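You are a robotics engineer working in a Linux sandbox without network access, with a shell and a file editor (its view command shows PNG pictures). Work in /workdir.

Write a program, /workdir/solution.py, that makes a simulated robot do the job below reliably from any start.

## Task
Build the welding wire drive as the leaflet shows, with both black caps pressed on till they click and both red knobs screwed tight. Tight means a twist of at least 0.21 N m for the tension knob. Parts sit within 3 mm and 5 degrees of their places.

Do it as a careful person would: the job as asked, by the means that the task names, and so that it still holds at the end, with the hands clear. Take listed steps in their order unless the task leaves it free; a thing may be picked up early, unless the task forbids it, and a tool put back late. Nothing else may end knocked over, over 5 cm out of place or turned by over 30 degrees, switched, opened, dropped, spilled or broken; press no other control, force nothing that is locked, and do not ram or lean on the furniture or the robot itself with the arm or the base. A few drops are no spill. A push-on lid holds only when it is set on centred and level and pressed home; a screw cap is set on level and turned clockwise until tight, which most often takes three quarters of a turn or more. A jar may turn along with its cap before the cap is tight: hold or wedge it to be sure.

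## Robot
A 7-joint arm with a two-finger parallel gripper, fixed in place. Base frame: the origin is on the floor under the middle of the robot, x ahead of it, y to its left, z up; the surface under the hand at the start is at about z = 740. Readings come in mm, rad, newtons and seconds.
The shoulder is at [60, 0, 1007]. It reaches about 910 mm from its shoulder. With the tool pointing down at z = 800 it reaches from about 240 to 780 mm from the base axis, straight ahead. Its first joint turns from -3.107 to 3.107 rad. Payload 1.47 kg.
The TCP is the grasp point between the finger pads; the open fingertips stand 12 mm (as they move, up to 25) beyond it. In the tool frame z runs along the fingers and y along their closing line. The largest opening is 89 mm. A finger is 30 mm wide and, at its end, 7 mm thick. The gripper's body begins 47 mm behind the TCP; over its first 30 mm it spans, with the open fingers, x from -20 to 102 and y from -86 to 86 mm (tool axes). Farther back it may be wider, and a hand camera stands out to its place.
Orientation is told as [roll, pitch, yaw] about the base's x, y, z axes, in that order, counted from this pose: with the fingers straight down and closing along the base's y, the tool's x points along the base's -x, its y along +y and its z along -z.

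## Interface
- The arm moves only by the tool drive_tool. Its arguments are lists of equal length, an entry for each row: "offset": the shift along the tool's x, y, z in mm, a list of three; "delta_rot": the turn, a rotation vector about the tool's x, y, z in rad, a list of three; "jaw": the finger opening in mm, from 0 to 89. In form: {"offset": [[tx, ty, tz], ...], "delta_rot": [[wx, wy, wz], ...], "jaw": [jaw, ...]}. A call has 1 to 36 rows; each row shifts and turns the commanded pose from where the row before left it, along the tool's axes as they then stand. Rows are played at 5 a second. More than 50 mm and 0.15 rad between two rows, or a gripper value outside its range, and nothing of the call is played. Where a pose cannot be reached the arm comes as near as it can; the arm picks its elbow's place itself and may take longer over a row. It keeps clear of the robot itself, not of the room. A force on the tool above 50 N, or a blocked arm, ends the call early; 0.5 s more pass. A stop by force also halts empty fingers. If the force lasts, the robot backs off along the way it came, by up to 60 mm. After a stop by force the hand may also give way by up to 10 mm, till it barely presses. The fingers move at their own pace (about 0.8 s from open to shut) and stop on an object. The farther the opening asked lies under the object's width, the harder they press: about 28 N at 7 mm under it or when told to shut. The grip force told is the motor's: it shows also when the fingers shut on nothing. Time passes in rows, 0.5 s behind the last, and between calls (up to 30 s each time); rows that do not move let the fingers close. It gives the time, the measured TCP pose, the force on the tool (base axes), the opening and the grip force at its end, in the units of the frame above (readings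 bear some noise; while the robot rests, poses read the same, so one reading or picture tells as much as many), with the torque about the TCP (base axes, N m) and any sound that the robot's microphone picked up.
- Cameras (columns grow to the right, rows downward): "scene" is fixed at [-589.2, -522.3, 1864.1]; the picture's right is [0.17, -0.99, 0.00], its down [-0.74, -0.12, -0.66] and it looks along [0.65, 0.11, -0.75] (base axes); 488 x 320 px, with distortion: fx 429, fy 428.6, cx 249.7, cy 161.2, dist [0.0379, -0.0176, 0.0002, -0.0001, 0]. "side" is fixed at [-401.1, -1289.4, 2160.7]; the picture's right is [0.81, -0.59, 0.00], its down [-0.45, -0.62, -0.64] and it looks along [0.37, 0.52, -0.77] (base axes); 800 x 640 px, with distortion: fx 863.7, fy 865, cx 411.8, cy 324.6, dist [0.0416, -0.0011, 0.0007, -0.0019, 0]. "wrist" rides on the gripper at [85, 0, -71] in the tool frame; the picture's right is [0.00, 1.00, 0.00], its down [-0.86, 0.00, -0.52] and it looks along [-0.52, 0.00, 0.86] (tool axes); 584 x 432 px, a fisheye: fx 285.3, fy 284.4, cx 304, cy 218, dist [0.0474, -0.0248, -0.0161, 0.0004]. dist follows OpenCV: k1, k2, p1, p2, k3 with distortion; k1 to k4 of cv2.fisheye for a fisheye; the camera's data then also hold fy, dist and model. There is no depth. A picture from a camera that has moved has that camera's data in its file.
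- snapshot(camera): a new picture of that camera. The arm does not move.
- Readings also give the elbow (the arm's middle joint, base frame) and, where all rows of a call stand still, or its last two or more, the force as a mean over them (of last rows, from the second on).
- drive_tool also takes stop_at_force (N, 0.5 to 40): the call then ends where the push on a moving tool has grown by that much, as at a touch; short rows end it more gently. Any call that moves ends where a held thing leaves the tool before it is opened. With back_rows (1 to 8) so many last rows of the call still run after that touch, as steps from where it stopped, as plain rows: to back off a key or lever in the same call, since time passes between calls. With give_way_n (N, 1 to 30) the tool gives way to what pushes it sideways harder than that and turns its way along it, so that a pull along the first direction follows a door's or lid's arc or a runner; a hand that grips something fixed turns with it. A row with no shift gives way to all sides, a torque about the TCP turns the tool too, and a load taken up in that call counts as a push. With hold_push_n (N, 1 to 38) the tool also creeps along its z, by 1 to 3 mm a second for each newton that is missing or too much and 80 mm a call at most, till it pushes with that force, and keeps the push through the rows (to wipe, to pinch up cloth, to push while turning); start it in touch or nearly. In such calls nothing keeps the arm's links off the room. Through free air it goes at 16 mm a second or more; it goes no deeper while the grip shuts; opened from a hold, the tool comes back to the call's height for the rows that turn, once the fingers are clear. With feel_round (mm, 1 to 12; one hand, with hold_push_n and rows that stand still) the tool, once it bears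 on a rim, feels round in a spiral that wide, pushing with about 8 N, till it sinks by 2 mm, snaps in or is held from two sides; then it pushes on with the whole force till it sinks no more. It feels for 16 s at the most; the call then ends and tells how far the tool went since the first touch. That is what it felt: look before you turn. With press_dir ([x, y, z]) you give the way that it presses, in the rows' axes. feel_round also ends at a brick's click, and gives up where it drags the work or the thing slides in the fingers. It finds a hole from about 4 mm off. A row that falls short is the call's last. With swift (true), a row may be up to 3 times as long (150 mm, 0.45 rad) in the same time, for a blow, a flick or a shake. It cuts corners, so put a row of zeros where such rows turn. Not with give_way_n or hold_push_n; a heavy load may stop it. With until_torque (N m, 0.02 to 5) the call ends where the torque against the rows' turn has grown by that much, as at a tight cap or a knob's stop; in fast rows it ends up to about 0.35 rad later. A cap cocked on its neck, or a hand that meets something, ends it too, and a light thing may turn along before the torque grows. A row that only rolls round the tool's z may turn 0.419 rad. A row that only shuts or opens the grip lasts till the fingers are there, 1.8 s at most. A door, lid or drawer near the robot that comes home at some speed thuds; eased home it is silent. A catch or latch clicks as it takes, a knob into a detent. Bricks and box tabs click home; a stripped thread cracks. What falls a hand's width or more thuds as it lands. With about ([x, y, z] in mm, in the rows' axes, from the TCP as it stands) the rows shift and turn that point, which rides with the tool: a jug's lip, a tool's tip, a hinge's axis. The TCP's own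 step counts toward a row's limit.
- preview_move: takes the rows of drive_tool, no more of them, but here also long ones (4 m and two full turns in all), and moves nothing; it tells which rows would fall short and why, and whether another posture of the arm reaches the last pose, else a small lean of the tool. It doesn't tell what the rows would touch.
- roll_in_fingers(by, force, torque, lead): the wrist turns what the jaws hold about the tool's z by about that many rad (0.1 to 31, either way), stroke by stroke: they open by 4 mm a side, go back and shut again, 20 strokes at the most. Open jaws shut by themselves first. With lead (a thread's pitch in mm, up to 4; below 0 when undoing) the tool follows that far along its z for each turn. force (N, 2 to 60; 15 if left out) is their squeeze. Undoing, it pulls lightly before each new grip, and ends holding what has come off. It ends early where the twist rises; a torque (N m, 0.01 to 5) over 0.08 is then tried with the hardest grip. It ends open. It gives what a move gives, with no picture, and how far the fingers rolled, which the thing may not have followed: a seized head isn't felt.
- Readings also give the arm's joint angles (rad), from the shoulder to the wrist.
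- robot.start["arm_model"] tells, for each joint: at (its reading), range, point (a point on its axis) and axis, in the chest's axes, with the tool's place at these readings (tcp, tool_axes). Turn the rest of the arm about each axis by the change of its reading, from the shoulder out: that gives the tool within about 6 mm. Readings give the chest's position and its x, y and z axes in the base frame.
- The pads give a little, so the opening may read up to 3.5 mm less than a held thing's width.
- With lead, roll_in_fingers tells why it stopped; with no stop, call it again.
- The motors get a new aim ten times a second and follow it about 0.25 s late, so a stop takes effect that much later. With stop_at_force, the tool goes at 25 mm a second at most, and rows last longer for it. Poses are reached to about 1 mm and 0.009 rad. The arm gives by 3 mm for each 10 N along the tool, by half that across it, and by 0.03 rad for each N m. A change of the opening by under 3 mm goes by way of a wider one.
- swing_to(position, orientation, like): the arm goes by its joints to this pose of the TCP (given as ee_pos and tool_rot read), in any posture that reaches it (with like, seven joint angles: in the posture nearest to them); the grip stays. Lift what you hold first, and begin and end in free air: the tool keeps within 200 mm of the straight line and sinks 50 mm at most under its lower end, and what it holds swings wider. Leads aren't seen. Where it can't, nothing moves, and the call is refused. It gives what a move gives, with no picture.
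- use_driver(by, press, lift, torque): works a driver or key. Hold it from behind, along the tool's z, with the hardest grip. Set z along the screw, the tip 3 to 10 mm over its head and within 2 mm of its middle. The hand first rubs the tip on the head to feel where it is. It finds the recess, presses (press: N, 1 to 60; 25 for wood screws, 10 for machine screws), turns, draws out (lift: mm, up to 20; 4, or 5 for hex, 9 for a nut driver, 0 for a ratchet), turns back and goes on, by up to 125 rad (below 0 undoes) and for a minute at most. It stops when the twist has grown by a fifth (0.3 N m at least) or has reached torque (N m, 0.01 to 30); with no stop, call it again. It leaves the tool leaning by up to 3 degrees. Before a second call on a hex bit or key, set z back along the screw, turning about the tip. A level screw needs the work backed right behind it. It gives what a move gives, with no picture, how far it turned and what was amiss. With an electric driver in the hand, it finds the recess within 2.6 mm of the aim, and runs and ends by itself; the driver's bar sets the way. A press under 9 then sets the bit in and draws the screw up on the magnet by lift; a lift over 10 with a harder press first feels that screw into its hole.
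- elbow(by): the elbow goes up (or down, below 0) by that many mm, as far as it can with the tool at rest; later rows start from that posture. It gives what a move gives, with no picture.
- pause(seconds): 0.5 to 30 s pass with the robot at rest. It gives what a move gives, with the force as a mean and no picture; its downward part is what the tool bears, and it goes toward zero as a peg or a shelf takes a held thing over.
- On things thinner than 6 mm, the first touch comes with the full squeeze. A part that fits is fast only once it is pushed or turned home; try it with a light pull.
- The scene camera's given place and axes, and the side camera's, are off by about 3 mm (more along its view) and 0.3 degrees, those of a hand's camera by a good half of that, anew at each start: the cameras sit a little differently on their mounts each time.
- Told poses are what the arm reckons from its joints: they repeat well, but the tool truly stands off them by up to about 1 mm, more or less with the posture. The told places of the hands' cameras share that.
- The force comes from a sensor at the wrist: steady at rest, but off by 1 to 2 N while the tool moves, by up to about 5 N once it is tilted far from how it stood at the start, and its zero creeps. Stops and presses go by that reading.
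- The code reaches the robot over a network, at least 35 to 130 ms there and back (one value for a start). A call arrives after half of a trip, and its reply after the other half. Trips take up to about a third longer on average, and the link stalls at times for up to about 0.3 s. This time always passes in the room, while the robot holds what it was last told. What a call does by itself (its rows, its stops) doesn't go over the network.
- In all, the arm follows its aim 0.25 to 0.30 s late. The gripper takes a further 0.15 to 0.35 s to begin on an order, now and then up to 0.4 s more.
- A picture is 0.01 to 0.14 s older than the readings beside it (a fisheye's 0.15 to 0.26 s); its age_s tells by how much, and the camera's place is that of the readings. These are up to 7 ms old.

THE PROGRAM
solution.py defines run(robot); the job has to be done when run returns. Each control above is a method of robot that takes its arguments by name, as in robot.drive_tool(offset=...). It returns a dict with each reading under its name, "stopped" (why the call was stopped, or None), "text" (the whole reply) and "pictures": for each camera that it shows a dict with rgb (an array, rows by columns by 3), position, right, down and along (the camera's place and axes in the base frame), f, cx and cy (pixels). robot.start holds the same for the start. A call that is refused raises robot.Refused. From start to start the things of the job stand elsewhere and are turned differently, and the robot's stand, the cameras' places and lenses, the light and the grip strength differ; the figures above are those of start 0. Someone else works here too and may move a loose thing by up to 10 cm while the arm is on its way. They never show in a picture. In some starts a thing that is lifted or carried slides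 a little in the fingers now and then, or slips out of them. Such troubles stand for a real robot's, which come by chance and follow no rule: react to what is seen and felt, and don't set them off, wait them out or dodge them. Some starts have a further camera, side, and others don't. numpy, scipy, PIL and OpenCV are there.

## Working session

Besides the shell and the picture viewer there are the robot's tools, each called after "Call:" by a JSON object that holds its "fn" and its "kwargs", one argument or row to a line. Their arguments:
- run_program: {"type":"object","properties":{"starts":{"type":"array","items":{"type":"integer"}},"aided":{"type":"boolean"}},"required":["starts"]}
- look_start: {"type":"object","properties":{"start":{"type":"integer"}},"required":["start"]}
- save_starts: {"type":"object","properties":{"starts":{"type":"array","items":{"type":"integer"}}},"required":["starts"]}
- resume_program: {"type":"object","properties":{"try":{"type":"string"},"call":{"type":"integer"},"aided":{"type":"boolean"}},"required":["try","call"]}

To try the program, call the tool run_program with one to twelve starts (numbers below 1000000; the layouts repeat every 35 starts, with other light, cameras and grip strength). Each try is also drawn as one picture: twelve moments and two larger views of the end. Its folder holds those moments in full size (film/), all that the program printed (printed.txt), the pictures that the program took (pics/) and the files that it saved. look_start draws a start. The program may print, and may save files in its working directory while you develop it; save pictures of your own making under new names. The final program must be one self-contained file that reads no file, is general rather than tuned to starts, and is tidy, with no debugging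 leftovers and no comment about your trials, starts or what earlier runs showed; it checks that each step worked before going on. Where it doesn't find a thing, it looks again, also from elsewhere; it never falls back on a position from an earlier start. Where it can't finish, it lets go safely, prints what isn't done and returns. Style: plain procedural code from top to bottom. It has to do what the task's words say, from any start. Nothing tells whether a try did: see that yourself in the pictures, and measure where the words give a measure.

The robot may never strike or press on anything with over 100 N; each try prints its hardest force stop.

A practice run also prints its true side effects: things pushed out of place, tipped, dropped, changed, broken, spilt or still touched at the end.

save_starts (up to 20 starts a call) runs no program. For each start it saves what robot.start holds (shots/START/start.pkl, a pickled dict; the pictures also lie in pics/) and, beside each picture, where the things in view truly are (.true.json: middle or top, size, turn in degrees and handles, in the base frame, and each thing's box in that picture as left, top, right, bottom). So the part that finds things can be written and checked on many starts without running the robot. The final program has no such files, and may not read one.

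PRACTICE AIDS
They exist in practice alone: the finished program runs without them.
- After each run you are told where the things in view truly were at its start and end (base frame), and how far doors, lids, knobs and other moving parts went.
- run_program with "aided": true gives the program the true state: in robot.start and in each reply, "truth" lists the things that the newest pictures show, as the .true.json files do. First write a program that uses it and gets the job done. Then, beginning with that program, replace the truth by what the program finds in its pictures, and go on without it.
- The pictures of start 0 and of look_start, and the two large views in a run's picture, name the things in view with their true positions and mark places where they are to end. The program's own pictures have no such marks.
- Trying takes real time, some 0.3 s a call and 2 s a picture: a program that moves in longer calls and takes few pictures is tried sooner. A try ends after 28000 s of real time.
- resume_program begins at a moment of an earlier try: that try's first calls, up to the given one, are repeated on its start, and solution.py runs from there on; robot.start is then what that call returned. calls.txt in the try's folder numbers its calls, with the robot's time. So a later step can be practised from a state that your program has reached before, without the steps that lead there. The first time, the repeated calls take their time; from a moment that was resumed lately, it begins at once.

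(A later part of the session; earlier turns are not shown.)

```bash
cd /workdir && cat dev/m_task.py
```

```text
# ---------------------------------------------------------------- getting to know the table

def lookout(angle, distance, lean):
    return pose_of(polar(angle, distance, job["table"] + 305), hand_axes(angle, lean, angle))


def straighten_arm():
    """Go back to the usual posture if leaning has wound the arm up."""
    joints = job["reply"]["joint angles"]
    if max(abs(joints[2]), abs(joints[4])) > 1.0:
        fly(lifted(job["aim"], job["table"] + 150), lifted(job["aim"], job["table"] + 340, 560))
        swing(lifted(lookout(bearing(job["aim"]), 450, 0.0), job["table"] + 340))


def sweep(middle):
    """Pictures of the near and the far side of the table, to both sides as far as it goes within reach.

    Each sweep looks from other places than the one before it.
    """
    views, variant = [], job["sweeps"] % 3
    job["sweeps"] += 1
    for side in (1, -1):
        for count in range(side < 0, 6):
            angle = middle + side * count * 0.45 + (0.0, 0.15, -0.15)[variant]
            ahead = np.array([polar(angle, distance, job["table"]) for distance in range(300, 850, 10)])
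            wood = [sample(view["colours"], project(ahead, view), cv2.INTER_NEAREST) == WOOD for view in views]
            if count and (np.any(wood, axis=0).sum() < 8 or abs(angle) > 2.2):
                break
            for distance, lean in ((530 + 35 * variant, 0.54), (430 - 25 * variant, 0.15))[::1 if count % 2 else -1]:
                travel(lookout(angle, distance, lean))
                if not views:
                    swing(lookout(angle, distance, lean))
                views.append(look())
    return views


def look_around(point):
    """Four close pictures of a point, from different sides."""
    views, middle = [], bearing(point)
    job["jaw"] = OPEN
    for spin, lean in ((-1.9, 0.0), (0.0, 0.4), (0.0, -0.25), (1.9, 0.0)):
        axes = hand_axes(middle + spin, lean, middle)
        pose = lifted(pose_of(point - axes @ (CAMERA + 215 * CAMERA_AXES[:, 2]), axes), job["table"] + 150)
        while clearance(hand_points(pose, OPEN), obstacles()) < 8 and radius(pose) > 400:
            pose = lifted(pose, pose[2] + 3, radius(pose) - 10)
        travel(pose)
        views.append(look())
    return views


def calibrate():
    """Four close views of the plate give the base's place and the true mount of the hand's camera."""
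    views = look_around(job["base"][:3])
    spread = [5, 5, 5, 0.05, 2, 2, 3, 0.004, 0.004, 0.004, 0.003]
    values, share = fit_base(views, job["base"], spread, (9, 7, 4, 2, 2), not job["built"])
    log('calib', values[:4], values[4:7], values[7:] * 1000, share)#DEV
    if share > 0.55:
        job.update(base=values[:4], mount=values[4:], table=values[2] - PLATE_HEIGHT, calibrated=True)
    return share > 0.55


def note_bystanders(views):
    job["bystanders"] = []
    score, holder = find_holder(views)
    log('holder', score, holder)#DEV
    if score > 0.6:
        edges = rectangle_edges(0, 0, 139.5, 59.6, 0, 4)
        near = views_on(holder[:3], views)
        holder = fit_edges(lambda place, _: [(view, on_base(edges[:, :3], place), edges[:, 3:] @ turn_z(place[3]).T)
                                             for view in near or views], holder, [5, 5, 0.01, 0.1], (5, 3, 2))[0]
        job["bystanders"].append((holder[:3], turn_z(holder[3]), (140, 60, -16, 1)))
    score, leaflet = find_leaflet(views)
    log('leaflet', score, leaflet)#DEV
    if score > 0.7:
        axes = turn_z(leaflet[3]) @ turn([-0.45, 0, 0])
        job["bystanders"].append((leaflet[:3] + axes @ [0, 80, 0], axes, (436, 176, -60, 300)))
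    score, corner = find_welder(views)
    log('welder', score, corner)#DEV
    if score > 0.73:
        job["bystanders"].append((on_base([200, -120, 0], corner), turn_z(corner[3]), (406, 246, 0, 350)))


def note_parts(views):
    """Keep the surest finds, as many of each kind as are still to be fitted."""
    wanted = [step[0] for step in STEPS if step not in job["built"]]
    found = [part for kind in set(wanted) for part in find_parts(kind, views, job["table"])]
    job["parts"] = []
    for part in sorted(found, key=merit, reverse=True):
        if part["kind"] in wanted and is_apart(part, job["parts"] + job["look_alikes"]):
            wanted.remove(part["kind"])
            job["parts"].append(part)
            log(' found', show(part))#DEV
    log('missing', wanted)#DEV


def survey():
    """Look over the whole table for the base, the loose parts and what else stands there."""
    job["jaw"] = OPEN
    views = sweep(bearing(job["base"] if job["calibrated"] else job["aim"]))
    score, base = find_base(views)
    base, share = fit_base(views_on(base[:3], views) or views, base, [5, 5, 2, 0.05], (6, 4, 2), not job["built"])
    log('base', score, base, share)#DEV
    if share < 0.35:
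        return False
    moved = not job["calibrated"] or np.linalg.norm(on_base([100, 0, 0], base) - on_base([100, 0, 0])) > 5
    note_bystanders(views)
    if moved:
        job["base"] = base
        if not calibrate():
            return False
    views = [without_base(mounted(view, job["mount"])) for view in views]
    note_parts(views)
    job["bare"] = share_of(WOOD, chart(views, job["table"])) > 0.5
    return True


# ---------------------------------------------------------------- handling parts

def is_holding(grasp):
    reply = job["reply"]
    return grasp["width"] - 8 < reply["grip_width"] < grasp["opening"] - 2 and reply["gripper_force"] > 6


def let_go(opening):
    set_jaw(opening)
    fly(backed(job["aim"], HOVER), rest=1)


def look_again(part):
    """The part as a picture from just above it shows it, or None if it is no longer there."""
    view = look()
    if "stray" in part:
        seen = dict(fit_part(part, [view], [1, 1, 0.1, 0.005, 0.005, 0.01], (4, 2)), stray=True)
        return seen if seen["share"] > 0.25 else None
    seen = identify(part["kind"], middle_of(part), [without_base(view)], job["table"])
    return seen if seen and is_sure(seen) else None


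def hover_over(part, aside):
    """Bring the open fingers over the part, looking till they stand right; gives the grasp or None."""
    grasp = best_grasp(part, aside)
    for _ in range(4):
        log('grasp', grasp["pose"], grasp["cost"], grasp.get("opening"), grasp.get("direct"))#DEV
        if grasp["cost"] > 200:
            return None
        job["jaw"], hover = grasp["opening"], backed(grasp["pose"], HOVER)
        near = np.linalg.norm((hover - job["aim"]) * [1, 1, 1, 150, 150, 150]) < 25
        if grasp["direct"] or near:
            arrived = fly(hover, rest=1) if near else travel(hover)
        else:
            arrived = travel(lifted(hover, job["table"] + 150)) and move(hover, rest=1, stop_at_force=10)
        part = arrived and look_again(part)
        log(' hover', show(part) if part else None)#DEV
        if not part:
            return None
        grasp = best_grasp(part, aside, grasp["pose"])
        if np.linalg.norm((backed(grasp["pose"], HOVER) - hover) * [1, 1, 1, 60, 150, 150]) < 7:
            return grasp if grasp["cost"] < 200 else None
    return None


def pick_up(grasp):
    """Go down from the hover, grip and lift; tells whether the part came along."""
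    job.update(grasp=grasp, jaw=grasp["opening"], held_at=grasp["pose"][:3])
    fly(backed(grasp["pose"], HOVER - 6))
    move(grasp["pose"], rest=1, stop_at_force=6)
    if np.linalg.norm(job["pose"][:3] - grasp["pose"][:3]) > 3:
        log('BLOCKED')#DEV
        job["failed"].append(grasp["pose"])
        fly(backed(grasp["pose"], HOVER))
        return False
    grasp["held"]["at"] += (grasp["pose"][:3] - job["pose"][:3]) @ axes_of(job["pose"]) * [1, 0, 1]
    set_jaw(grasp["width"] - 12)
    up = raised(backed(job["aim"], HOVER / 2), HOVER / 2)
    if is_holding(grasp) and move(up, stop_at_force=15) and is_holding(grasp):
        return True
    log('EMPTY')#DEV
    let_go(grasp["opening"])
    return False


def carry(grasp, goal):
    arrived = fly(*hugging(route_to(goal), grasp["held"]), rest=1)
    job["held_at"] = job["pose"][:3]
    if not is_holding(grasp): log('DROPPED')#DEV
    return arrived and is_holding(grasp)


def set_down(grasp):
    """Put the held part on a free spot of the table and note it there; tells whether that worked."""
    spot, kind = best_set_down(grasp), grasp["held"]["kind"]
    log('set down', spot["pose"], spot["cost"])#DEV
    if not carry(grasp, raised(spot["pose"], 40)) and is_holding(grasp):
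        carry(grasp, raised(spot["pose"], 40))
    if is_holding(grasp):
        move(raised(spot["pose"], -12), step=5, stop_at_force=4)
    held = is_holding(grasp)
    let_go(grasp["opening"] + 4)
    if held:
        job["parts"].insert(0, settled(spot["part"]))
    straighten_arm()
    return held


def check_hold(grasp, view):
    """See whether the part has plainly slid in the fingers; tells whether it is still level enough for fitting."""
    axes, expected = axes_of(view["pose"]), in_room(grasp["held"], view["pose"])
    steady = fit_part(expected, [view], [0.3, 0.2, 0.3, 0.002, 0.01, 0.004], (3, 2), axes)
    guesses = [nudged(expected, np.array([x, 0, 0, 0, tilt, 0]), axes) for x in (-8, -4, 0, 4, 8) for tilt in (-0.2, 0, 0.2)]
    slid = max((fit_part(guess, [view], [3, 0.2, 3, 0.002, 0.1, 0.004], (5, 3, 2), axes) for guess in guesses),
               key=lambda part: part["share"] + part["score"])
    plain = slid["share"] > steady["share"] + 0.2 and slid["score"] > steady["score"] + 0.04
    log(' held', (slid["at"] - expected["at"]) @ axes * plain, np.degrees((axes.T @ slid["axes"])[0, 2]) * plain, show(slid), 'steady %.2f %.2f' % (steady["score"], steady["share"]), (middle_of(slid) - middle_of(expected)).round(1))#DEV
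    if plain and np.linalg.norm(slid["at"] - expected["at"]) > 2.5:
        grasp["held"] = in_hand(slid, view["pose"])
    return max(slid["share"], steady["share"]) > 0.25 and abs(grasp["held"]["axes"][0, 2]) < 0.09


def track_base(view):
    base, share = fit_base([view], job["base"], [2, 2, 0.5, 0.01], (6, 3, 2), False)
    log(' base', base - job["base"], share)#DEV
    if share > 0.45:
        job["base"] = base
    return share > 0.45


def lower_onto(grasp, goal, margin):
    """Lower the held part to the goal's height, feeling for the way in where it sits up."""
    for attempt in range(7):
        if attempt % 2:
            play([job["aim"]] * 2, hold_push_n=10, feel_round=3)
            lose_aim()
            log(' FELT', job["pose"][:3] - goal[:3])#DEV
        else:
            move(raised(job["aim"], goal[2] - 4 - job["aim"][2]), stop_at_force=5)
            log(' over seat', job["pose"][:3] - goal[:3])#DEV
        if job["pose"][2] - goal[2] < margin or not job["reply"]["stopped"] or not is_holding(grasp):
            break
    return job["pose"][2] - goal[2] < margin and is_holding(grasp)


def press_cap(step):
    """Press the cap with shut fingers till it is heard to click; fingers that grip it could pull it off again."""
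    top = np.r_[on_base(step[1]) + UP * (height_of(step[0]) + tip_length(0)), job["aim"][3:]]
    for force in (14, 24, 34):
        if job["clicked"]:
            break
        fly(raised(top, 10))
        set_jaw(0)
        move(raised(top, -20), stop_at_force=force)
        fly(raised(top, 10), rest=1)
    job["jaw"] = 40.0
    fly(raised(top, HOVER - 10), rest=3)
    return job["clicked"]


def screw_knob():
    for _ in range(5):
        reply = note(job["robot"].roll_in_fingers(by=31, force=15, torque=KNOB_TORQUE, lead=THREAD_PITCH))
        lose_aim()
        if "rose to the torque" in reply["text"] or "on nothing" in reply["text"]:
            break
    return "rose to the torque" in reply["text"]


def is_at_seat(part, step):
    return np.linalg.norm(part["at"] - seated(step)["at"]) < 3.0 and part["axes"][2, 2] > np.cos(np.radians(5))


def is_in_place(step, views):
    part = fit_part(seated(step), views, [0.3, 0.3, 3, 0.02, 0.02, 0.01], (5, 3, 2))
    log(' placed', part["at"] - seated(step)["at"], np.degrees(np.arccos(part["axes"][2, 2])), show(part))#DEV
    return part["share"] > 0.35 and is_at_seat(part, step)


def fit_on(step, grasp, heading):
    """Carry the part to its place, lower it on and fasten it; tells whether it sits there."""
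    kind, seat = step
    axes = hand_axes(heading)
    above = pose_of(on_base([seat[0], seat[1], 66.0]) - axes @ grasp["held"]["at"], axes)
    view = carry(grasp, above) and look()
    if view and track_base(view) and check_hold(grasp, view):
        goal = pose_of(on_base(seat) + UP * THREAD_LENGTH * (kind == "tension knob") - axes @ grasp["held"]["at"], axes)
        above, job["clicked"] = np.r_[goal[:2], above[2] - 4, goal[3:]], False
        if fly(above) and lower_onto(grasp, goal, {"roll cap": 5.0, "tension knob": 1.0}.get(kind, 2.5)):
            job["fast"] = kind != "tension knob" or screw_knob()
            let_go(max(grasp["width"] + 8, job["reply"]["grip_width"]))
            job["fast"] = press_cap(step) if kind == "roll cap" else job["fast"]
            view = look()
            return track_base(view) and is_in_place(step, [view]) and job["fast"]
        log('JAMMED')#DEV
        if not move(raised(job["aim"], above[2] - job["aim"][2]), stop_at_force=20):
            let_go(grasp["width"] + 8)
    if is_holding(grasp):
        set_down(grasp)
    return False


def look_closely(step, point):
    point = np.r_[point[:2], job["base"][2] + 15 * (job["sweeps"] % 3)]
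    stray = find_stray(seated(step), point, look_around(point), obstacles())
    log('STRAY', stray and show(stray))#DEV
    return stray and dict(stray, stray=True)


def next_part(step):
    """Take the step's part off the list of loose ones, looking for it anew where things have changed."""
    kind = step[0]
    wanted = sum(other[0] == kind and other not in job["built"] for other in STEPS)
    for attempt in range(4):
        if job["stale"] or not any(part["kind"] == kind for part in job["parts"]):
            job["stale"] = not survey()
        if job["stale"]:
            continue
        places = [i for i, part in enumerate(job["parts"]) if part["kind"] == kind]
        part = None
        if len(places) < wanted and (kind in job["lost_at"] or not places):
            points = [job["lost_at"].get(kind, job["base"]), on_base([-80, 20, 0]), on_base([90, 20, 0])]
            part = look_closely(step, points[attempt % 3])
        if places and not part:
            part = found = job["parts"].pop(places[0])
            if not is_apart(found, job["doubted"]):
                part = look_closely(step, middle_of(found))
            if not part:
                job["look_alikes"].append(found)
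                job["stale"] = True
        if part:
            return part
    return None


def build_step(step):
    """Bring one part to its place, trying again after mishaps; tells whether it sits there."""
    kind = step[0]
    job.update(fast=kind not in ("roll cap", "tension knob"), failed=[], doubted=[], look_alikes=[])
    for attempt in range(14):
        log('=====', step, attempt)#DEV
        job["kind"] = kind#DEV
        part = next_part(step)
        if part is None or (is_at_seat(part, step) and job["fast"]):
            return part is not None
        heading = seat_heading(step)
        grasp = hover_over(part, -finger_shift(kind) @ turn_z(heading)[:, 0])
        if not grasp:
            job.update(stale=True, doubted=job["doubted"] + [part])
        elif not pick_up(grasp) or not (fit_on(step, grasp, heading) if grasp["direct"] else set_down(grasp)):
            job["stale"], job["lost_at"][kind] = True, job["held_at"]
        elif grasp["direct"]:
            return True
    return False


def withdraw():
    """Put down what is still held and bring the hand clear."""
    if job["grasp"] and is_holding(job["grasp"]):
        set_down(job["grasp"])
    travel(lookout(bearing(job["aim"]), 450, 0.5))


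def run(robot):
    job.update(robot=robot, shoulder=np.array(robot.start["chest position"]) + [60.0, 0.0, 0.0], table=TABLE, jaw=OPEN,
               mount=np.zeros(7), wood=[0.19, -0.29, 4.9], base=None, calibrated=False, stale=True, sweeps=0,
               grasp=None, lost_at={}, parts=[], built=[], bystanders=[])
    note(robot.start)
    DEV['n'] = 0#DEV
    lose_aim()
    try:
        fly(lifted(job["aim"], TABLE + 340))
        swing(lifted(lookout(bearing(job["aim"]), 430, 0.15), TABLE + 340))
        for step in STEPS:
            if not build_step(step):
                break
            job["built"].append(step)
    except robot.Refused as refusal:
        print("The robot refused a move:", refusal)
    withdraw()
    look()#DEV
    left = [kind for kind, _ in STEPS[len(job["built"]):]]
    print("Not fitted: " + ", ".join(left) if left else "The wire drive is built: caps clicked, knobs tight.")
```

```bash
cd /workdir && cat dev/rep.py dev/ev.py; python3 dev/rep.py 15 | grep start34 | cut -c1-900
```

```text
import re,sys,glob,pickle,numpy as np
exec(open('/workdir/dev/off.py').read())
for d in sorted(glob.glob(f'/workdir/runs/{int(sys.argv[1]):03d}_*')):
    t=open(d+'/log.txt').read();ev=[]
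    for l in t.split('\n'):
        n=re.match(r'\[(\d+)\]|   \. (\d+)',l);n=n and (n[1] or n[2])
        if '=====' in l: kind=l.split("'")[1].split()[1]
        m=re.search(r'BLOCKED|EMPTY|DROPPED|hover None|STRAY None|STRAY|LETFALL|JAMMED|heard: [a-z, ]*(pop|crack|thud)|missing \[\'.*',l)
        if m: ev.append(f'{n}:{kind}:{m[0]}')
        if 'set down' in l: ev.append(f'{n}:{kind}:down')
        if 'stopped' in l and not re.search('touch|it sank|rose to the torque|left the tool',l): ev.append(f'{n}:{kind}:'+l.split('stopped')[1][:70])
        m=re.search(r'err \[(.*?)\]',l)
        if m and np.abs(np.array(m[1].split(),float)[:3]).max()>3: ev.append(f'{n}:err{np.array(m[1].split(),float)[:3].round()}')
        m=re.search(r'\]  held \[(.*?)\] (\S+)',l)
        if m and (abs(float(m[1].split()[0]))>1.3 or abs(float(m[2]))>2.5): ev.append(f'{n}:{kind}:held{np.array(m[1].split(),float).round(1)},{m[2]}')
    L=pickle.load(open(d+'/log.pkl','rb'));T=L[-1]['truth'];tr=''
    if T:
        b=[x for x in T if 'base' in x['name']][0];y=L[-1]['base'][3];b=np.r_[b['centre']-turn_z(y)@[12.5,26,7],y]
        e=[min([(round(np.linalg.norm(x['centre']-on_base(s[1],b)-UP*height_of(s[0])/2),1),x['tilt']) for x in T if x['name']==s[0]]+[(999,0)]) for s in STEPS];tr='true worst %s'%np.max(e,0)
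    print(d.split('_')[-1],'felt',t.count('FELT'),'snap',t.count('snap'),'tight',t.count('rose to the torque'),tr,'|',*ev)
import re,sys
run,s=sys.argv[1:3];a,b=(int(x) for x in (sys.argv[3:5] or (0,9999)));pat=sys.argv[5] if len(sys.argv)>5 else 'LETFALL|STRAY|BLOCKED|EMPTY|DROPPED|JAMMED| hover |grasp|set down|missing|found| held|placed'
kind=''
for l in open(f'/workdir/runs/{int(run):03d}_start{s}/log.txt'):
    n=re.match(r'\[(\d+)\]|   \. (\d+)',l);n=int(n[1] or n[2]) if n else -1
    if '=====' in l: kind=l.split("'")[1]
    if a<=n<=b and re.search(pat,l) and ('found' not in l or kind in l) and 'missing []' not in l:
        l=re.sub(r'[Tq] \[[^]]*\]','',l);l=re.sub(r'(\d\d+)\.\d*',r'\1',l);l=re.sub(r' +',' ',l).replace('[ ','[').replace(' ]',']').replace(kind+' ','');print(l.strip()[:170])
start34 felt 2 snap 2 tight 2 true worst [1.3 0. ] | 31:guide:missing ['drive pinion'] 85:pinion:missing ['drive pinion'] 93:pinion:STRAY None 114:pinion:missing ['drive pinion'] 122:pinion:STRAY None 145:pinion:missing ['drive pinion'] 153:pinion:STRAY None 180:pinion:missing ['drive pinion'] 188:pinion:STRAY 243:roll:hover None 287:cap:held[-3.2 -0.2  3.5],-4.3 345:knob:down
```

```bash
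cd /workdir; python3 dev/ev.py 15 34 0 215 'STRAY|missing|found drive| hover |EMPTY|BLOCKED|placed' | head -40; echo; grep -n "snap\|pop" runs/015_start30/log.txt runs/015_start32/log.txt | cut -c1-200
```

```text
[31] missing ['drive pinion']
[34] hover [346 -157 756] up [-0. 0. 1.] sc 0.96 sh 0.68 TRUE [0.3 -0.5 0.1] tilt 0
[45] placed [0.18 -0.1 0.24] 0.9 [359 -326 784] up [0. 0. 1.] sc 0.80 sh 0.54 TRUE [-0.1 0.1 0.] tilt 0
[47] hover [579 -298 756] up [-0. 0. 1.] sc 0.95 sh 0.66 TRUE [0.2 -0.5 0.1] tilt 0
[58] placed [-0.04 -0.05 -0.35] 0.31 [432 -257 783] up [0. 0. 1.] sc 0.91 sh 0.73 TRUE [0.6 -0.7 0.7] tilt 0
[85] missing ['drive pinion']
[93] STRAY None
[114] missing ['drive pinion']
[122] STRAY None
[145] missing ['drive pinion']
[153] STRAY None
[180] missing ['drive pinion']
[188] STRAY [279 -215 751] up [-0. -0. 1.] sc 0.85 sh 0.69 TRUE [-0.5 -0.9 1.] tilt 0
[191] hover [279 -215 751] up [-0. -0. 1.] sc 0.93 sh 0.65 TRUE [-0.5 -1. 1.] tilt 0
[202] placed [0.44 0.26 -0.74] 0.41 [330 -294 787] up [-0. -0. 1.] sc 0.61 sh 0.58 TRUE [-0.7 -0.1 0.5] tilt 0
[204] hover [508 -104 752] up [-0. -0. 1.] sc 0.99 sh 0.76 TRUE [0.2 0.1 -0.9] tilt 0
[215] placed [0.25 0.15 0.26] 0.32 [378 -279 788] up [0. 0. 1.] sc 0.64 sh 0.66 TRUE [0. -0.2 -0.6] tilt 0

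runs/015_start30/log.txt:367:   . 184 380.4 set_jaw<let_go<fit_on [545.2, 23.7, 830.0] F [-0.2, -0.3, -0.1] T [0.05, -0.03, 0.01] w 34.1 0.0 q [-0.1, 0.2, 0.1, 2.2, -0.0, 0.7, 0.0] heard: snap
runs/015_start30/log.txt:392:   . 197 400.9 lower_onto<fit_on [539.1, -65.7, 828.9] F [3.3, 0.4, -2.3] T [0.05, -0.03, -0.02] w 26.8 28.1 q [-0.1, 0.2, 0.0, 2.2, 0.0, 0.7, -0.0] heard: snap stopped in
runs/015_start32/log.txt:291:   . 151 299.3 lower_onto<fit_on [451.9, 391.0, 828.7] F [2.2, 1.3, -1.4] T [0.07, 0.12, 0.01] w 26.6 28.2 q [0.4, 0.5, 0.4, 1.9, -0.2, 0.8, 0.1] heard: snap stopped in ro
runs/015_start32/log.txt:327:   . 171 332.3 press_cap<fit_on [377.5, 442.4, 843.2] F [0.3, -0.7, 1.2] T [-0.01, 0.13, 0.01] w 0.0 21.7 q [0.5, 0.4, 0.5, 1.9, -0.2, 0.9, 0.2] heard: snap stopped in row
```

```bash
cd /workdir && cat dev/m_see.py
```

```text
# ---------------------------------------------------------------- parts in pictures
# A part is {"kind", "at", "axes"}: its bottom centre and its own axes in the base frame.

def part_at(kind, at, axes):
    return {"kind": kind, "at": np.array(at, float), "axes": axes}


def height_of(kind):
    return SHAPES[kind][-1][3]


def is_round(kind):
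    return SHAPES[kind][-1][1] == 0


def middle_of(part):
    return part["at"] + part["axes"][:, 2] * height_of(part["kind"]) / 2


def is_apart(part, others):
    return all(np.linalg.norm(middle_of(part) - middle_of(other)) > 16 for other in others)


def nudged(part, change, axes=np.eye(3)):
    """The part shifted, and turned about its middle, along the given axes."""
    turned = turn(axes @ change[3:]) @ part["axes"]
    return part_at(part["kind"], middle_of(part) + axes @ change[:3] - turned[:, 2] * height_of(part["kind"]) / 2, turned)


def flipped(part):
    """The part turned over in such a way that its widest prism stays where it is."""
    _, _, bottom, top, *_ = max(SHAPES[part["kind"]])
    return dict(part, at=part["at"] + part["axes"][:, 2] * (bottom + top), axes=part["axes"] @ DOWN)


def outline(length, width, z, x=0.0):
    if width:
        return np.array([[-1, -1, 1], [1, -1, 1], [1, 1, 1], [-1, 1, 1]]) * [length / 2, width / 2, z] + [x, 0, 0]
    return circle_edges(x, 0, length / 2, z, 28)[:, :3]


def corners_of(part):
    local = [outline(length, width, z) for length, width, *rest in SHAPES[part["kind"]] for z in rest[:2]]
    return np.vstack(local) @ part["axes"].T + part["at"]


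def resting(kind, middle, axes, level):
    """The part with its middle over a point and its lowest corner on a level."""
    part = part_at(kind, np.r_[middle[:2], 0.0] - axes[:, 2] * height_of(kind) / 2, axes)
    part["at"][2] += level - corners_of(part)[:, 2].min()
    return part


def ways_to_rest(kind):
    """Axes in which the part can lie: for each tilt, a list in steps of heading."""
    counts = [1 if is_round(kind) and tilt[0] % 180 == 0 else 24 for tilt in RESTS[kind]]
    return [[turn_z(i * np.pi / 12) @ turn(np.radians(tilt + (0,))) for i in range(count)]
            for tilt, count in zip(RESTS[kind], counts)]


def likeness(part, views):
    """How well the part's drawn silhouette covers a patch of its colours, from 0 to 1."""
    hits, own, total = 0.0, 0.0, 0.0
    for view in views:
        eye = (view["at"] - part["at"]) @ part["axes"]
        pixels = project(corners_of(part), view)
        margin = 0.15 * np.ptp(pixels, axis=0).max() + 2
        low = np.clip(pixels.min(axis=0) - margin, 0, view["free"].shape[::-1]).astype(int)
        high = np.clip(pixels.max(axis=0) + margin + 1, 0, view["free"].shape[::-1]).astype(int)
        if (high - low).min() < 4:
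            continue
        seen = view["colours"][low[1]:high[1], low[0]:high[0]].repeat(2, axis=0).repeat(2, axis=1)
        drawn = np.zeros_like(seen)
        for length, width, bottom, top, end, side, holes in sorted(SHAPES[part["kind"]], key=lambda s: -abs(np.clip(eye[2], *s[2:4]) - eye[2])):
            faces = [(np.vstack([outline(length, width, bottom), outline(length, width, top)]), side)]
            near = np.clip(eye[2], bottom, top)
            if near != eye[2]:
                faces += [(outline(length, width, near), end)]
                faces += [(outline(size, 0, z, x), ANY if size < 20 else ANY - PALE) for x, size, z in holes if z == near]
            for points, colour in faces:
                pixels = 2 * (project(points @ part["axes"].T + part["at"], view) - low) + 0.5
                cv2.fillConvexPoly(drawn, cv2.convexHull(np.round(16 * pixels).astype(np.int32)), colour, shift=4)
        inside = (drawn > 0) & (drawn < ANY) & (seen > 0)
        hits += np.count_nonzero(inside & (drawn & seen > 0))
        own += np.count_nonzero(inside & (seen & COLOURS[part["kind"]] > 0))
        total += np.count_nonzero(inside) + np.count_nonzero((drawn == 0) & (seen & COLOURS[part["kind"]] > 0))
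    return min(hits, 4 * own) / (total + 40.0)


def climb(part, views, steps, axes=np.eye(3)):
    """Nudge the part in ever smaller steps while its likeness grows."""
    best = likeness(part, views)
    for scale in (1.0, 0.5, 0.25):
        for _ in range(6):
            before = best
            for step in np.vstack([np.diag(steps), -np.diag(steps)]) * scale:
                trial = nudged(part, step, axes)
                score = likeness(trial, views) if step.any() else 0.0
                if score > best:
                    part, best = trial, score
            if best == before:
                break
    return dict(part, score=best)


def prism_distance(local, length, width, bottom, top):
    """About how far points lie outside a prism; below 0 inside it."""
    x, y, z = np.moveaxis(local, -1, 0)
    if width:
        x, y = np.abs(x) - length / 2, np.abs(y) - width / 2
        aside = np.where((x > 0) & (y > 0), np.hypot(x, y), np.maximum(x, y))
    else:
        aside = np.hypot(x, y) - length / 2
    return np.maximum(aside, np.maximum(bottom - z, z - top))


def visible_edges(part, viewpoint):
    """Points and tangents, in the part's own frame, of the edges that show from a viewpoint."""
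    eye = (viewpoint - part["at"]) @ part["axes"]
    edges = []
    for length, width, bottom, top, _, side, holes in SHAPES[part["kind"]]:
        for z in (bottom, top) if side != ANY else (top if eye[2] > bottom else bottom,):
            edges.append(rectangle_edges(0, 0, length, width, z, 1.5) if width else circle_edges(0, 0, length / 2, z, int(2 * length)))
        edges += [circle_edges(x, 0, size / 2, z, int(2 * size)) for x, size, z in holes if x or not width]
        opening = np.arccos(min(length / 2 / np.hypot(*eye[:2]), 1.0))
        flanks = [turn_z(np.arctan2(eye[1], eye[0]) + k * opening)[:, 0] * length / 2 for k in (-1, 1)]
        for foot in [] if side == ANY else outline(length, width, 0) if width else flanks:
            edges.append([np.r_[foot[:2], z, UP] for z in np.arange(bottom + 1.5, top - 1, 2.0)])
    edges = np.vstack(edges)
    sights = eye - edges[:, :3]
    sights /= np.linalg.norm(sights, axis=1, keepdims=True)
    lines = edges[:, None, :3] + sights[:, None] * np.geomspace(0.6, 70, 30)[:, None]
    return edges[np.min([prism_distance(lines, *shape[:4]).min(axis=1) for shape in SHAPES[part["kind"]]], axis=0) > -0.1]


def fit_part(part, views, spread, spans, axes=np.eye(3)):
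    """Lay the part's edges on the pictures' edges; "share" tells how many of them were found."""
    chosen = {}

    def scene(values, fixed):
        if fixed.tobytes() not in chosen:
            chosen[fixed.tobytes()] = [visible_edges(nudged(part, fixed, axes), view["at"]) for view in views]
        trial = nudged(part, values, axes)
        return [(view, edges[:, :3] @ trial["axes"].T + trial["at"], edges[:, 3:] @ trial["axes"].T)
                for view, edges in zip(views, chosen[fixed.tobytes()])]

    change, share = fit_edges(scene, np.zeros(6), np.maximum(spread, 1e-4), spans, 0.15)
    fitted = nudged(part, change, axes)
    return dict(fitted, share=share, score=likeness(fitted, views))


def views_on(point, views, count=3):
    """The nearest views that show the surroundings of a point."""
    ring = circle_edges(point[0], point[1], 16, point[2], 8)[:, :3]
    showing = [view for view in views if sample(view["free"], project(ring, view), cv2.INTER_NEAREST).mean() > 0.8]
    return sorted(showing, key=lambda view: np.linalg.norm(view["at"] - point))[:count]


def without_base(view):
    """The view with the base blanked out, so that its fittings aren't taken for loose parts."""
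    free = view["free"].copy()
    for x, y, length, width, bottom, top in BASE_PRISMS:
        rim = np.vstack([rectangle_edges(x, y, length + 3, (width or length) + 3, z, 10) for z in (bottom, top)])
        pixels = project(on_base(rim[:, :3]), view)
        cv2.fillConvexPoly(free, cv2.convexHull(np.round(pixels).astype(np.int32)), 0)
    return dict(view, free=free, colours=view["colours"] * free)


def bore_contrast(cap, view):
    """How squarely the view faces an end of the cap, which end that is, and how much darker its middle is."""
    eye = (view["at"] - middle_of(cap)) @ cap["axes"]
    rings = [circle_edges(0, 0, size, height_of(cap["kind"]) * (eye[2] > 0), 16)[:, :3] for size in (2.5, 8.5)]
    middle, rim = [np.median(sample(view["rgb"], project(ring @ cap["axes"].T + cap["at"], view))) for ring in rings]
    return abs(eye[2]) / np.linalg.norm(eye), eye[2] > 0, (rim - middle) / (rim + 10.0)


def bore_down(part, views):
    """A cap's outline is the same either way up; only the dark bore tells which end is its bottom."""
    if part["kind"] != "roll cap":
        return part
    _, top_shows, contrast = max(bore_contrast(part, view) for view in views)
    return flipped(part) if top_shows == (contrast > 0.25) else part


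def identify(kind, point, views, level):
    """The best way in which a part of this kind can lie near the point."""
    tried = []
    for ways in ways_to_rest(kind):
        turnable = 0.2 * (len(ways) > 1)
        guesses = [resting(kind, point, axes, level) for axes in ways]
        scores = np.array([likeness(guess, views) for guess in guesses])
        peaks = [i for i in np.argsort(-scores) if scores[i] >= max(scores[i - 1], scores[(i + 1) % len(ways)])]
        parts = [climb(guesses[i], views, [4, 4, 0, 0, 0, turnable]) for i in peaks[:4]]
        best = max(part["score"] for part in parts + tried)
        if best < 0.25:
            return None
        tried += [fit_part(part, views, [3, 3, 0.5, 0, 0, turnable], (3, 2)) for part in parts
                  if part["score"] > best - 0.15]
    return bore_down(max(tried, key=merit), views)


def is_plug(part, views):
    """Whether one of the leads' plugs explains the pictures about as well as the part does."""
    plug = COLOURS[part["kind"]] in (BRASS, RED, DARK) and identify("plug", middle_of(part), views, job["table"])
    return bool(plug) and merit(plug) > merit(part) - 0.08


def merit(part):
    return part["score"] + 0.5 * part["share"] + 0.06 * (part["axes"][2, 2] > 0.9)


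def is_sure(part):
    """Colour says little about a gear, since much else is pale: it has to show its edges too."""
    if part["kind"] == "roll gear" and part["share"] < 0.42:
        return False
    return merit(part) > 0.96 or (part["score"] > 0.4 and part["share"] > 0.72)


# ---------------------------------------------------------------- the table seen from above

def map_points(z):
    line = (np.arange(CELLS) - CELLS / 2) * CELL
    return np.dstack(np.meshgrid(line + job["shoulder"][0], line + job["shoulder"][1]) + (np.full((CELLS, CELLS), z),))


def chart(views, z):
    """Each view's colour classes, laid on the level z, with a weight that favours steep sight."""
    points, layers = map_points(z), []
    for view in views:
        colours = sample(view["colours"], project(points, view), cv2.INTER_NEAREST)
        steep = (view["at"][2] - z) / np.linalg.norm(view["at"] - points, axis=2)
        layers.append((colours, ((colours > 0) * (steep > 0.45) * steep ** 4).astype(np.float32)))
    return layers


def share_of(colour, layers):
    return sum(weight * (colours & colour > 0) for colours, weight in layers) / (sum(w for _, w in layers) + 1e-4)


def best_pattern(layers, patches, z):
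    """Where and how turned a pattern of (colours, weight, x, y, length, width) patches fits best."""
    shares = {colour: share_of(colour, layers) for colour, *_ in patches}
    found = []
    for angle in np.radians(np.arange(0, 360, 4)):
        frame = np.c_[turn_z(angle)[:2, :2], (np.eye(2) - turn_z(angle)[:2, :2]) @ [CELLS / 2, CELLS / 2]]
        turned = {colour: cv2.warpAffine(share, frame, (CELLS, CELLS), flags=cv2.WARP_INVERSE_MAP | cv2.INTER_LINEAR)
                  for colour, share in shares.items()}
        score = sum(weight * np.roll(cv2.blur(turned[colour], (round(length / CELL) | 1, round(width / CELL) | 1)),
                                     (-round(y / CELL), -round(x / CELL)), axis=(0, 1))
                    for colour, weight, x, y, length, width in patches)
        _, top, _, cell = cv2.minMaxLoc(score)
        found.append((top, np.r_[(frame @ (cell + (1,)) - CELLS / 2) * CELL + job["shoulder"][:2], z, angle]))
    return max(found, key=lambda entry: entry[0])


def find_base(views):
    z = job["table"] + PLATE_HEIGHT
    patches = [(GREY, 0.3, 0, 0, 245, 145), (BRASS, 0.25, -100, -58, 38, 18), (DARK, 0.15, -5, 101, 95, 40),
               (WOOD, 0.1, 0, -92, 245, 20), (WOOD, 0.1, -141, 0, 20, 145), (WOOD, 0.1, 141, 0, 20, 145)]
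    return best_pattern(chart(views, z), patches, z)


def find_holder(views):
    z = job["table"] + 16.0
    patches = [(BLUE, 1.0, 0, 0, 138, 58), (BLUE, -1.0, 0, 0, 200, 120), (WOOD, 0.5, 0, 0, 200, 120)]
    return best_pattern(chart(views, z), patches, z)


def find_leaflet(views):
    """The middle of the leaflet's lower edge; the leaflet leans back toward its own y."""
    patches = [(GREY, 0.25, 0, 8, 414, 14), (GREY, 0.15, 0, 50, 380, 70), (WOOD, 0.4, 0, -8, 414, 14),
               (WOOD, 0.1, -228, 4, 24, 9), (WOOD, 0.1, 228, 4, 24, 9)]
    return best_pattern(chart(views, job["table"]), patches, job["table"])


def find_welder(views):
    """The welding machine's near front corner; the machine stands toward its own +x and -y."""
    patches = [(TEAL, 0.2, 120, -40, 120, 60), (DARK | TEAL, 0.2, 60, -8, 120, 14), (GREY | TEAL, 0.15, 8, -40, 14, 80),
               (WOOD, 0.2, 60, 8, 120, 14), (WOOD, 0.25, -8, -20, 14, 40)]
    return best_pattern(chart(views, job["table"]), patches, job["table"])


def find_parts(kind, views, level):
    """All parts of a kind that lie on the level."""
    z = level + 0.7 * height_of(kind)
    layers = chart(views, z)
    size = min(max(shape[0] for shape in SHAPES[kind]), 50) / CELL
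    disc = cv2.getStructuringElement(cv2.MORPH_ELLIPSE, (35, 35))
    tabletop = cv2.morphologyEx((share_of(WOOD, layers) > 0.4).astype(np.uint8), cv2.MORPH_CLOSE, disc)
    share = share_of(COLOURS[kind], layers) * tabletop
    blob = cv2.GaussianBlur(share, (0, 0), 0.38 * size) - cv2.GaussianBlur(share, (0, 0), 0.8 * size)
    peaks = (blob == cv2.dilate(blob, np.ones((9, 9)))) & (blob > 0.04)
    spots = map_points(z)[peaks][np.argsort(-blob[peaks])]
    parts = []
    for spot in [spot for spot in spots if radius(spot) < 920][:18]:
        part = identify(kind, spot, views_on(spot, views), level)
        if part and is_sure(part) and not is_plug(part, views_on(spot, views)):
            parts.append(part)
    return parts


def stray_guesses(kind, point, views, prisms, known):
    """Likely poses of a part near the point: cells of the room that lie on an edge in the views vote for them."""
    lines = [point[0] + CELL * np.arange(-60, 61), point[1] + CELL * np.arange(-60, 61), job["table"] + CELL * np.arange(-16, 56)]
    cells = np.stack(np.meshgrid(*lines, indexing="ij"), axis=-1).reshape(len(lines[0]), -1, 3)
    on_edge, in_colour = [], []
    for view in views:
        smooth = cv2.GaussianBlur(np.sqrt(view["rgb"] + 8.0), (0, 0), 0.8)
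        slope = np.linalg.norm(np.dstack(np.gradient(smooth, axis=(0, 1))), axis=2)
        pixels, own = project(cells, view), view["colours"] & COLOURS[kind] > 0
        if kind == "roll gear":
            tint = smooth[..., 0] / smooth[..., 2]
            own &= tint > np.percentile(np.append(tint[view["colours"] & GREY > 0], 1.0), 40) + 0.03
        edge = sum(np.minimum(cv2.dilate(slope, np.ones((size, size))), most) for size, most in ((3, 0.7), (5, 0.4))) / 2
        on_edge.append(sample(np.where(view["free"] > 0, edge, 0.18), pixels))
        in_colour.append(sample(cv2.blur(own.astype(np.float32), (15, 15)), pixels))
    cells = cells.reshape(-1, 3).astype(np.float32)
    room = np.min([prism_distance((cells - at) @ axes, *shape) for at, axes, shape in prisms], axis=0)
    room = np.minimum(room, cells[:, 2] - job["table"])
    votes = np.sort(on_edge, axis=0)[:-1].mean(axis=0).ravel() * (room > 2.5) - 0.5 * (room < -3)
    colour = np.mean(in_colour, axis=0).ravel() * (room > -7)
    colour *= (np.abs(cells - np.r_[point[:2], job["table"]]) < [130, 130, 115]).all(axis=1) & (cells[:, 2] > job["table"])
    for other in known:
        colour *= np.linalg.norm((cells - middle_of(other)) * [1, 1, 0.5 if is_round(kind) else 2], axis=1) > 25
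    count = 400 if is_round(kind) else 1700
    places = np.argsort(-colour)[:min(np.count_nonzero(colour > 0.3), 30000000 // count)]
    guesses = []
    for i in range(count if len(places) else 0):
        axes = turn_z(2.4 * i) @ turn([np.arccos(1 - 2 * i / (count - 1)), 0, 0]) @ turn_z(1.3 * i)
        part = part_at(kind, -axes[:, 2] * height_of(kind) / 2, axes)
        edges = visible_edges(part, np.array([1.0, 1.0, 300.0]))[:, :3] @ axes.T + part["at"]
        shifts = np.round(edges[::len(edges) // 40 + 1] / CELL).astype(int) @ [len(lines[1]) * len(lines[2]), len(lines[2]), 1]
        score = sum(votes[places + shift] for shift in shifts) / len(shifts) + 0.1 * colour[places]
        for _ in range(3):
            middle = cells[places[score.argmax()]]
            guesses.append(dict(part_at(kind, part["at"] + middle, axes), score=score.max()))
            score[np.abs(cells[places] - middle).max(axis=1) < 20] = -1
    return sorted(guesses, key=lambda part: part["score"], reverse=True)[:400]


def find_stray(likely, point, views, prisms):
    """A part that has come to rest anyhow near the point, as on the base or against something."""
    kind, chosen = likely["kind"], [likely]
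    known = [other for other in job["parts"] + [seated(step) for step in job["built"]] if other["kind"] == kind]
    guesses = stray_guesses(kind, point, views, prisms, known)
    for guess in sorted(guesses, key=lambda part: part["score"] + 0.3 * likeness(part, views), reverse=True):
        if len(chosen) < 130 and sum(not is_apart(guess, [other]) for other in chosen) < 25:
            chosen.append(guess)
    for spans in ((6, 4, 3), (6, 4, 3, 2), (3, 2, 2)):
        fitted = [fit_part(part, views, [5, 5, 5, 0.3, 0.3, 0.3], spans) for part in chosen]
        fitted = [part for part in fitted if is_apart(part, known) and clearance(corners_of(part) + 4 * UP, prisms) > -5]
        fitted = sorted(fitted, key=lambda part: part["share"] + 0.5 * part["score"], reverse=True)[:8]
        chosen = fitted + [flipped(part) for part in fitted]
    if not fitted or fitted[0]["share"] < (0.43 if fitted[0]["score"] > 0.6 else 0.51) or is_plug(fitted[0], views):
        return None
    return bore_down(fitted[0], views)
```

```bash
cd /workdir && cat dev/m_cam.py dev/off.py
```

```text
# ---------------------------------------------------------------- the hand's camera

def mounted(view, mount):
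    """The view with the camera placed by the hand's pose and a correction: shift, turn, focal length."""
    hand = axes_of(view["pose"])
    return dict(view, at=view["pose"][:3] + hand @ (CAMERA + CAMERA_AXES @ mount[:3]),
                axes=hand @ CAMERA_AXES @ turn(mount[3:6]), focal=view["told_focal"] * (1 + mount[6]))


def view_of(picture):
    view = mounted({"pose": job["pose"].copy(), "opening": job["reply"]["grip_width"],
                    "rgb": np.asarray(picture["rgb"], np.float32), "dist": np.array(picture["dist"], float),
                    "told_focal": np.array([picture["f"], picture["fy"]], float),
                    "middle": np.array([picture["cx"], picture["cy"]], float)}, job["mount"])
    view["free"] = free_pixels(view)
    view["colours"] = colour_classes(view)
    return view


def look():
    reply = job["robot"].snapshot(camera="wrist")
    keep(reply)#DEV
    return view_of(reply["pictures"]["wrist"])


def project(points, view):
    local = (points - view["at"]) @ view["axes"]
    aside = np.hypot(local[..., 0], local[..., 1]) + 1e-9
    angle = np.arctan2(aside, local[..., 2])
    k, square = view["dist"], np.minimum(angle, 1.25) ** 2
    bent = angle * (1 + square * (k[0] + square * (k[1] + square * (k[2] + square * k[3]))))
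    return local[..., :2] * (bent / aside)[..., None] * view["focal"] + view["middle"]


def rays(pixels, view):
    flat = (pixels - view["middle"]) / view["focal"]
    bent = np.hypot(flat[..., 0], flat[..., 1]) + 1e-9
    k, angle = view["dist"], bent
    for _ in range(8):
        square = np.minimum(angle, 1.25) ** 2
        angle = bent / (1 + square * (k[0] + square * (k[1] + square * (k[2] + square * k[3]))))
    local = np.concatenate([flat * (np.sin(angle) / bent)[..., None], np.cos(angle)[..., None]], axis=-1)
    return local @ view["axes"].T


def sample(image, pixels, method=cv2.INTER_LINEAR):
    pixels = pixels.astype(np.float32)
    if pixels.ndim == 2:
        return sample(image, pixels[:, None], method)[:, 0]
    return cv2.remap(image, pixels[..., 0], pixels[..., 1], method)


def box_points(xs, ys, zs, counts=(2, 2, 2)):
    lines = [np.linspace(*span, count) for span, count in zip((xs, ys, zs), counts)]
    return np.stack(np.meshgrid(*lines), axis=-1).reshape(-1, 3)


def free_pixels(view):
    """1 where the picture shows the room, 0 on the hand and outside the lens's circle."""
    free = np.zeros(view["rgb"].shape[:2], np.uint8)
    cv2.circle(free, tuple(int(c) for c in view["middle"]), int(1.01 * view["focal"][0]), 1, -1)
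    free[:2], free[-2:], free[:, :2], free[:, -2:] = 0, 0, 0, 0
    half, tip = view["opening"] / 2, tip_length(view["opening"])
    boxes = [box_points((-20, 40), (-62, 62), (-62, -56), (2, 7, 2)), box_points((-20, 22), (-86, 86), (-60, -42), (2, 7, 2))]
    for side in (-1, 1):
        boxes.append(box_points((-15.8, 15.8), (side * (half - 0.3), side * (half + 9.5)), (tip - 45, tip + 1), (3, 2, 4)))
        boxes.append(box_points((-16, 18), (side * half, side * (half + 42)), (-60, tip - 39), (3, 3, 3)))
    for corners in boxes:
        pixels = project(corners @ axes_of(view["pose"]).T + view["pose"][:3], view)
        cv2.fillConvexPoly(free, cv2.convexHull(np.round(pixels).astype(np.int32)), 0)
    return free


def colour_classes(view):
    """One colour bit for each free pixel; the table's wood is the reference for cast and brightness."""
    red, green, blue = np.moveaxis(np.log(cv2.GaussianBlur(view["rgb"], (0, 0), 0.6) + 6.0), 2, 0)
    warm, cool = red - green, blue - green
    wood = (view["free"] > 0) & (warm > 0.08) & (warm < 0.45) & (cool < -0.17) & (cool > -0.65) & (green > 4.0)
    if wood.mean() > 0.08:
        job["wood"] = [np.median(channel[wood]) for channel in (warm, cool, green)]
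    warm, cool, light = warm - job["wood"][0], cool - job["wood"][1], green - job["wood"][2]
    grey = cool - warm > 0.2
    rules = [(view["free"] == 0, 0), (warm > 0.17 - 0.42 * np.minimum(cool, 0.3), RED),
             ((cool > 0.56) & (warm < -0.3), BLUE), (warm < -0.38, TEAL),
             ((cool < -0.15) | (cool + warm < -0.2) | ((warm + 0.7 * cool < -0.075) & (light > 0.1)), BRASS),
             ((light < -1.0) | (grey & (light < -0.12)), DARK), (grey | (light - 1.5 * warm > 0.4), PALE)]
    return np.select(*zip(*rules), default=WOOD).astype(np.uint8)


def edge_profiles(view, points, tangents, span):
    """Edge strength across each projected model edge, in half-pixel steps over +-span pixels."""
    pixels = project(points, view)
    along = project(points + 0.1 * tangents, view) - pixels
    along /= np.linalg.norm(along, axis=1, keepdims=True) + 1e-12
    across = np.c_[along[:, 1], -along[:, 0]]
    steps = np.arange(-span - 1.5, span + 1.51, 0.5)
    line = pixels[:, None] + across[:, None] * steps[None, :, None]
    colours = sum(sample(view["rgb"], line + k * along[:, None]) for k in (-1, 0, 1)) / 3
    slope = gaussian_filter1d(np.sqrt(colours + 8.0), 1.3, axis=1, order=1)
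    free = sample(view["free"], line, cv2.INTER_NEAREST)
    strength = 2 * np.linalg.norm(slope, axis=2) * free
    return pixels, across, steps, strength, free[:, len(steps) // 2] > 0


def find_edges(view, points, tangents, span, least=0.25):
    """For each model edge point: the picture's edge near it, its normal, and whether there is one."""
    pixels, across, steps, strength, free = edge_profiles(view, points, tangents, span)
    before, here, after = strength[:, 2:-4], strength[:, 3:-3], strength[:, 4:-2]
    steps = steps[3:-3]
    peaks = np.where((here >= before) & (here >= after) & (before > 0) & (after > 0), here, 0.0)
    best = (np.arange(len(points)), (np.sqrt(peaks) * np.exp(-0.5 * (steps / span) ** 2)).argmax(axis=1))
    curve = np.minimum(before[best] - 2 * here[best] + after[best], -1e-9)
    shift = steps[best[1]] + 0.5 * np.clip(0.5 * (before[best] - after[best]) / curve, -1, 1)
    return pixels + across * shift[:, None], across, free & (peaks[best] > least), free


def fit_edges(scene, start, spread, spans, least=0.25):
    """Adjust parameters till model edges lie on picture edges.

    scene(parameters, fixed) lists (view, points, tangents), choosing its points as at the parameters
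    `fixed`. The spread holds each parameter near its start. Gives the parameters and the share of
    the visible model edges that were found.
    """
    start, spread = np.array(start, float), np.array(spread, float)
    values, share = start.copy(), 0.0
    for span in spans:
        fixed = values.copy()
        found = [find_edges(view, points, tangents, span, least) for view, points, tangents in scene(fixed, fixed)]

        def misfit(trial):
            return np.concatenate([((project(points, view) - edge) * across).sum(axis=1)[good]
                                   for (view, points, _), (edge, across, good, _) in zip(scene(trial, fixed), found)])

        error = misfit(values)
        slopes = np.stack([(misfit(values + 1e-3 * step) - error) * 1e3 for step in np.diag(spread)], axis=1)
        change = np.zeros(len(values))
        for softness in (0.7, 0.4, 0.25, 0.2):
            weights = 1 / (1 + ((error + slopes @ change) / (softness * span)) ** 2) ** 2
            weighted = slopes.T * weights
            change = -np.linalg.solve(weighted @ slopes + np.eye(len(values)),
                                      weighted @ error + (values - start) / spread)
        values = values + change * spread
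        share = (np.abs(error + slopes @ change) < 0.9).sum() / max(sum(f[3].sum() for f in found), 12)
    return values, share


def rectangle_edges(x, y, length, width, z, step):
    corners = np.array([[-1, -1], [1, -1], [1, 1], [-1, 1], [-1, -1]]) * [length / 2, width / 2] + [x, y]
    rows = []
    for a, b in zip(corners, corners[1:]):
        size = np.linalg.norm(b - a)
        for distance in np.linspace(1.5, size - 1.5, max(int(size / step), 3)):
            rows.append(np.r_[a + (b - a) * distance / size, z, (b - a) / size, 0.0])
    return np.array(rows)


def circle_edges(x, y, size, z, count):
    angles = np.arange(count) * 2 * np.pi / count
    cos, sin = np.cos(angles), np.sin(angles)
    return np.c_[x + size * cos, y + size * sin, np.full(count, z), -sin, cos, np.zeros(count)]


def plate_edges(slots=True):
    """Points and tangents of the plate's outline, label, bolts and slots."""
    outline = rectangle_edges(0, 0, 249.0, 149.3, 0, 7)
    x, y = outline[:, 0], outline[:, 1]
    hidden = ((y > 70) & (x > 40) & (x < 110)) | ((x > 120) & (np.abs(y) < 30))
    edges = [outline[~hidden], rectangle_edges(-99.95, -57.8, 40.2, 20.3, 0.4, 4)]
    edges += [circle_edges(x, y, 3.9, 0.7, 12) for x, y in ((112.8, -63.9), (112.8, 63.9), (-112.8, 63.9))]
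    if slots:
        edges += [rectangle_edges(x, 0, 20.9, 8.8, 0, 2.5) for x in (0, -99.85)]
    return np.vstack(edges)


def on_base(local, base=None):
    base = job["base"] if base is None else base
    return np.asarray(local, float) @ turn_z(base[3]).T + base[:3]


def fit_base(views, base, spread, spans, slots=True):
    """Fit the base's place and heading, and with eleven spreads also the camera's mount."""
    edges = plate_edges(slots)

    def scene(values, _):
        points, tangents = on_base(edges[:, :3], values), edges[:, 3:] @ turn_z(values[3]).T
        return [(mounted(view, values[4:]) if len(values) > 4 else view, points, tangents) for view in views]

    return fit_edges(scene, np.r_[base, job["mount"]][:len(spread)], spread, spans)


import pickle,glob,os,sys,time,json
for m in 'head motion cam see plan'.split():
    f=f'/workdir/dev/m_{m}.py'
    if os.path.exists(f): exec(compile(open(f).read(),f,'exec'))
np.set_printoptions(precision=2,suppress=True,linewidth=200)
VERB=[0]
def log(*a):
    if VERB[0]: print(*[round(float(x),2) if isinstance(x,(float,np.floating)) else x for x in a])
def trace(r): pass
def keep(p): pass
job.update(look_alikes=[],doubted=[],failed=[],grasp=None,shoulder=np.array([60,0,1007.]),jaw=OPEN,mount=np.zeros(7),table=740.,gain=np.ones(3))
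def load(run,s): return pickle.load(open(f'/workdir/runs/{run:03d}_start{s}/log.pkl','rb'))
def V(l,mount=None):
    job['pose']=l['pose'];job['reply']={'grip_width':l['w']};job['mount']=l['mount'] if mount is None else mount
    return view_of(dict(l['pic'],rgb=cv2.imdecode(l['png'],1)))
def shot(s):
    st=pickle.load(open(f'/workdir/shots/{s}/start.pkl','rb'));note(st);job['mount']=np.zeros(7)
    T=json.load(open(glob.glob(f'/workdir/shots/{s}/pics/*wrist.true.json')[0]))
    return view_of(st['pictures']['wrist']),T
SHOTS=list(range(35))+[46,48,59,39,74,109,3504,3511,70024,700000,700001,700002,700003]
S10=[9,11,13,16,18,21,24,33]
def sheet(ims,k,name='a'):
    ims=[np.clip(i if i.ndim==3 else np.dstack([i]*3),0,255).astype(np.uint8) for i in ims]
    while len(ims)%k: ims.append(ims[0]*0)
    cv2.imwrite(f'/workdir/v/{name}.png',np.vstack([np.hstack(ims[i:i+k]) for i in range(0,len(ims),k)])[:,:,::-1])
def crop(v,c,r=40,size=120,im=None):
    p=project(np.array(c,float),v);g=np.linspace(-r,r,size);X,Y=np.meshgrid(g,g)
    return sample(v['rgb'] if im is None else im,np.dstack([X+p[0],Y+p[1]]),cv2.INTER_CUBIC)
job['wood']=[.19,-.29,4.9]
PAL=np.zeros((128,3));PAL[1]=(120,90,60);PAL[2]=255;PAL[4]=70;PAL[8]=(255,220,0);PAL[16]=(255,0,0);PAL[32]=(0,200,200);PAL[64]=(0,0,255);PAL[127]=(255,0,255);PAL[10]=(255,255,150)
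def wire(im,v,at,axes,shape,col=(255,0,255),k=1):
    l,w,a,b=shape[:4];P=[np.round(16*(k*project(outline(l,w,z)@axes.T+at,v)+(k-1)/2)).astype(np.int32) for z in (a,b)]
    cv2.polylines(im,P,True,col,1,cv2.LINE_AA,4)
    if w:
        for p,q in zip(*P): cv2.line(im,tuple(p.tolist()),tuple(q.tolist()),col,1,cv2.LINE_AA,4)
def overlay(v,p,r=60,size=180):
    c=middle_of(p);im=np.clip(crop(v,c,r,size),0,255);im=(255*(im/255)**.7).astype(np.uint8).copy();e=visible_edges(p,v["at"])
    q=(project(e[:,:3]@p['axes'].T+p['at'],v)-project(c,v)+r)*(size-1)/(2*r)
    for x,y in np.round(q).astype(int):
        if 0<=x<size and 0<=y<size: im[y,x]=(0,255,0)
    return im
```

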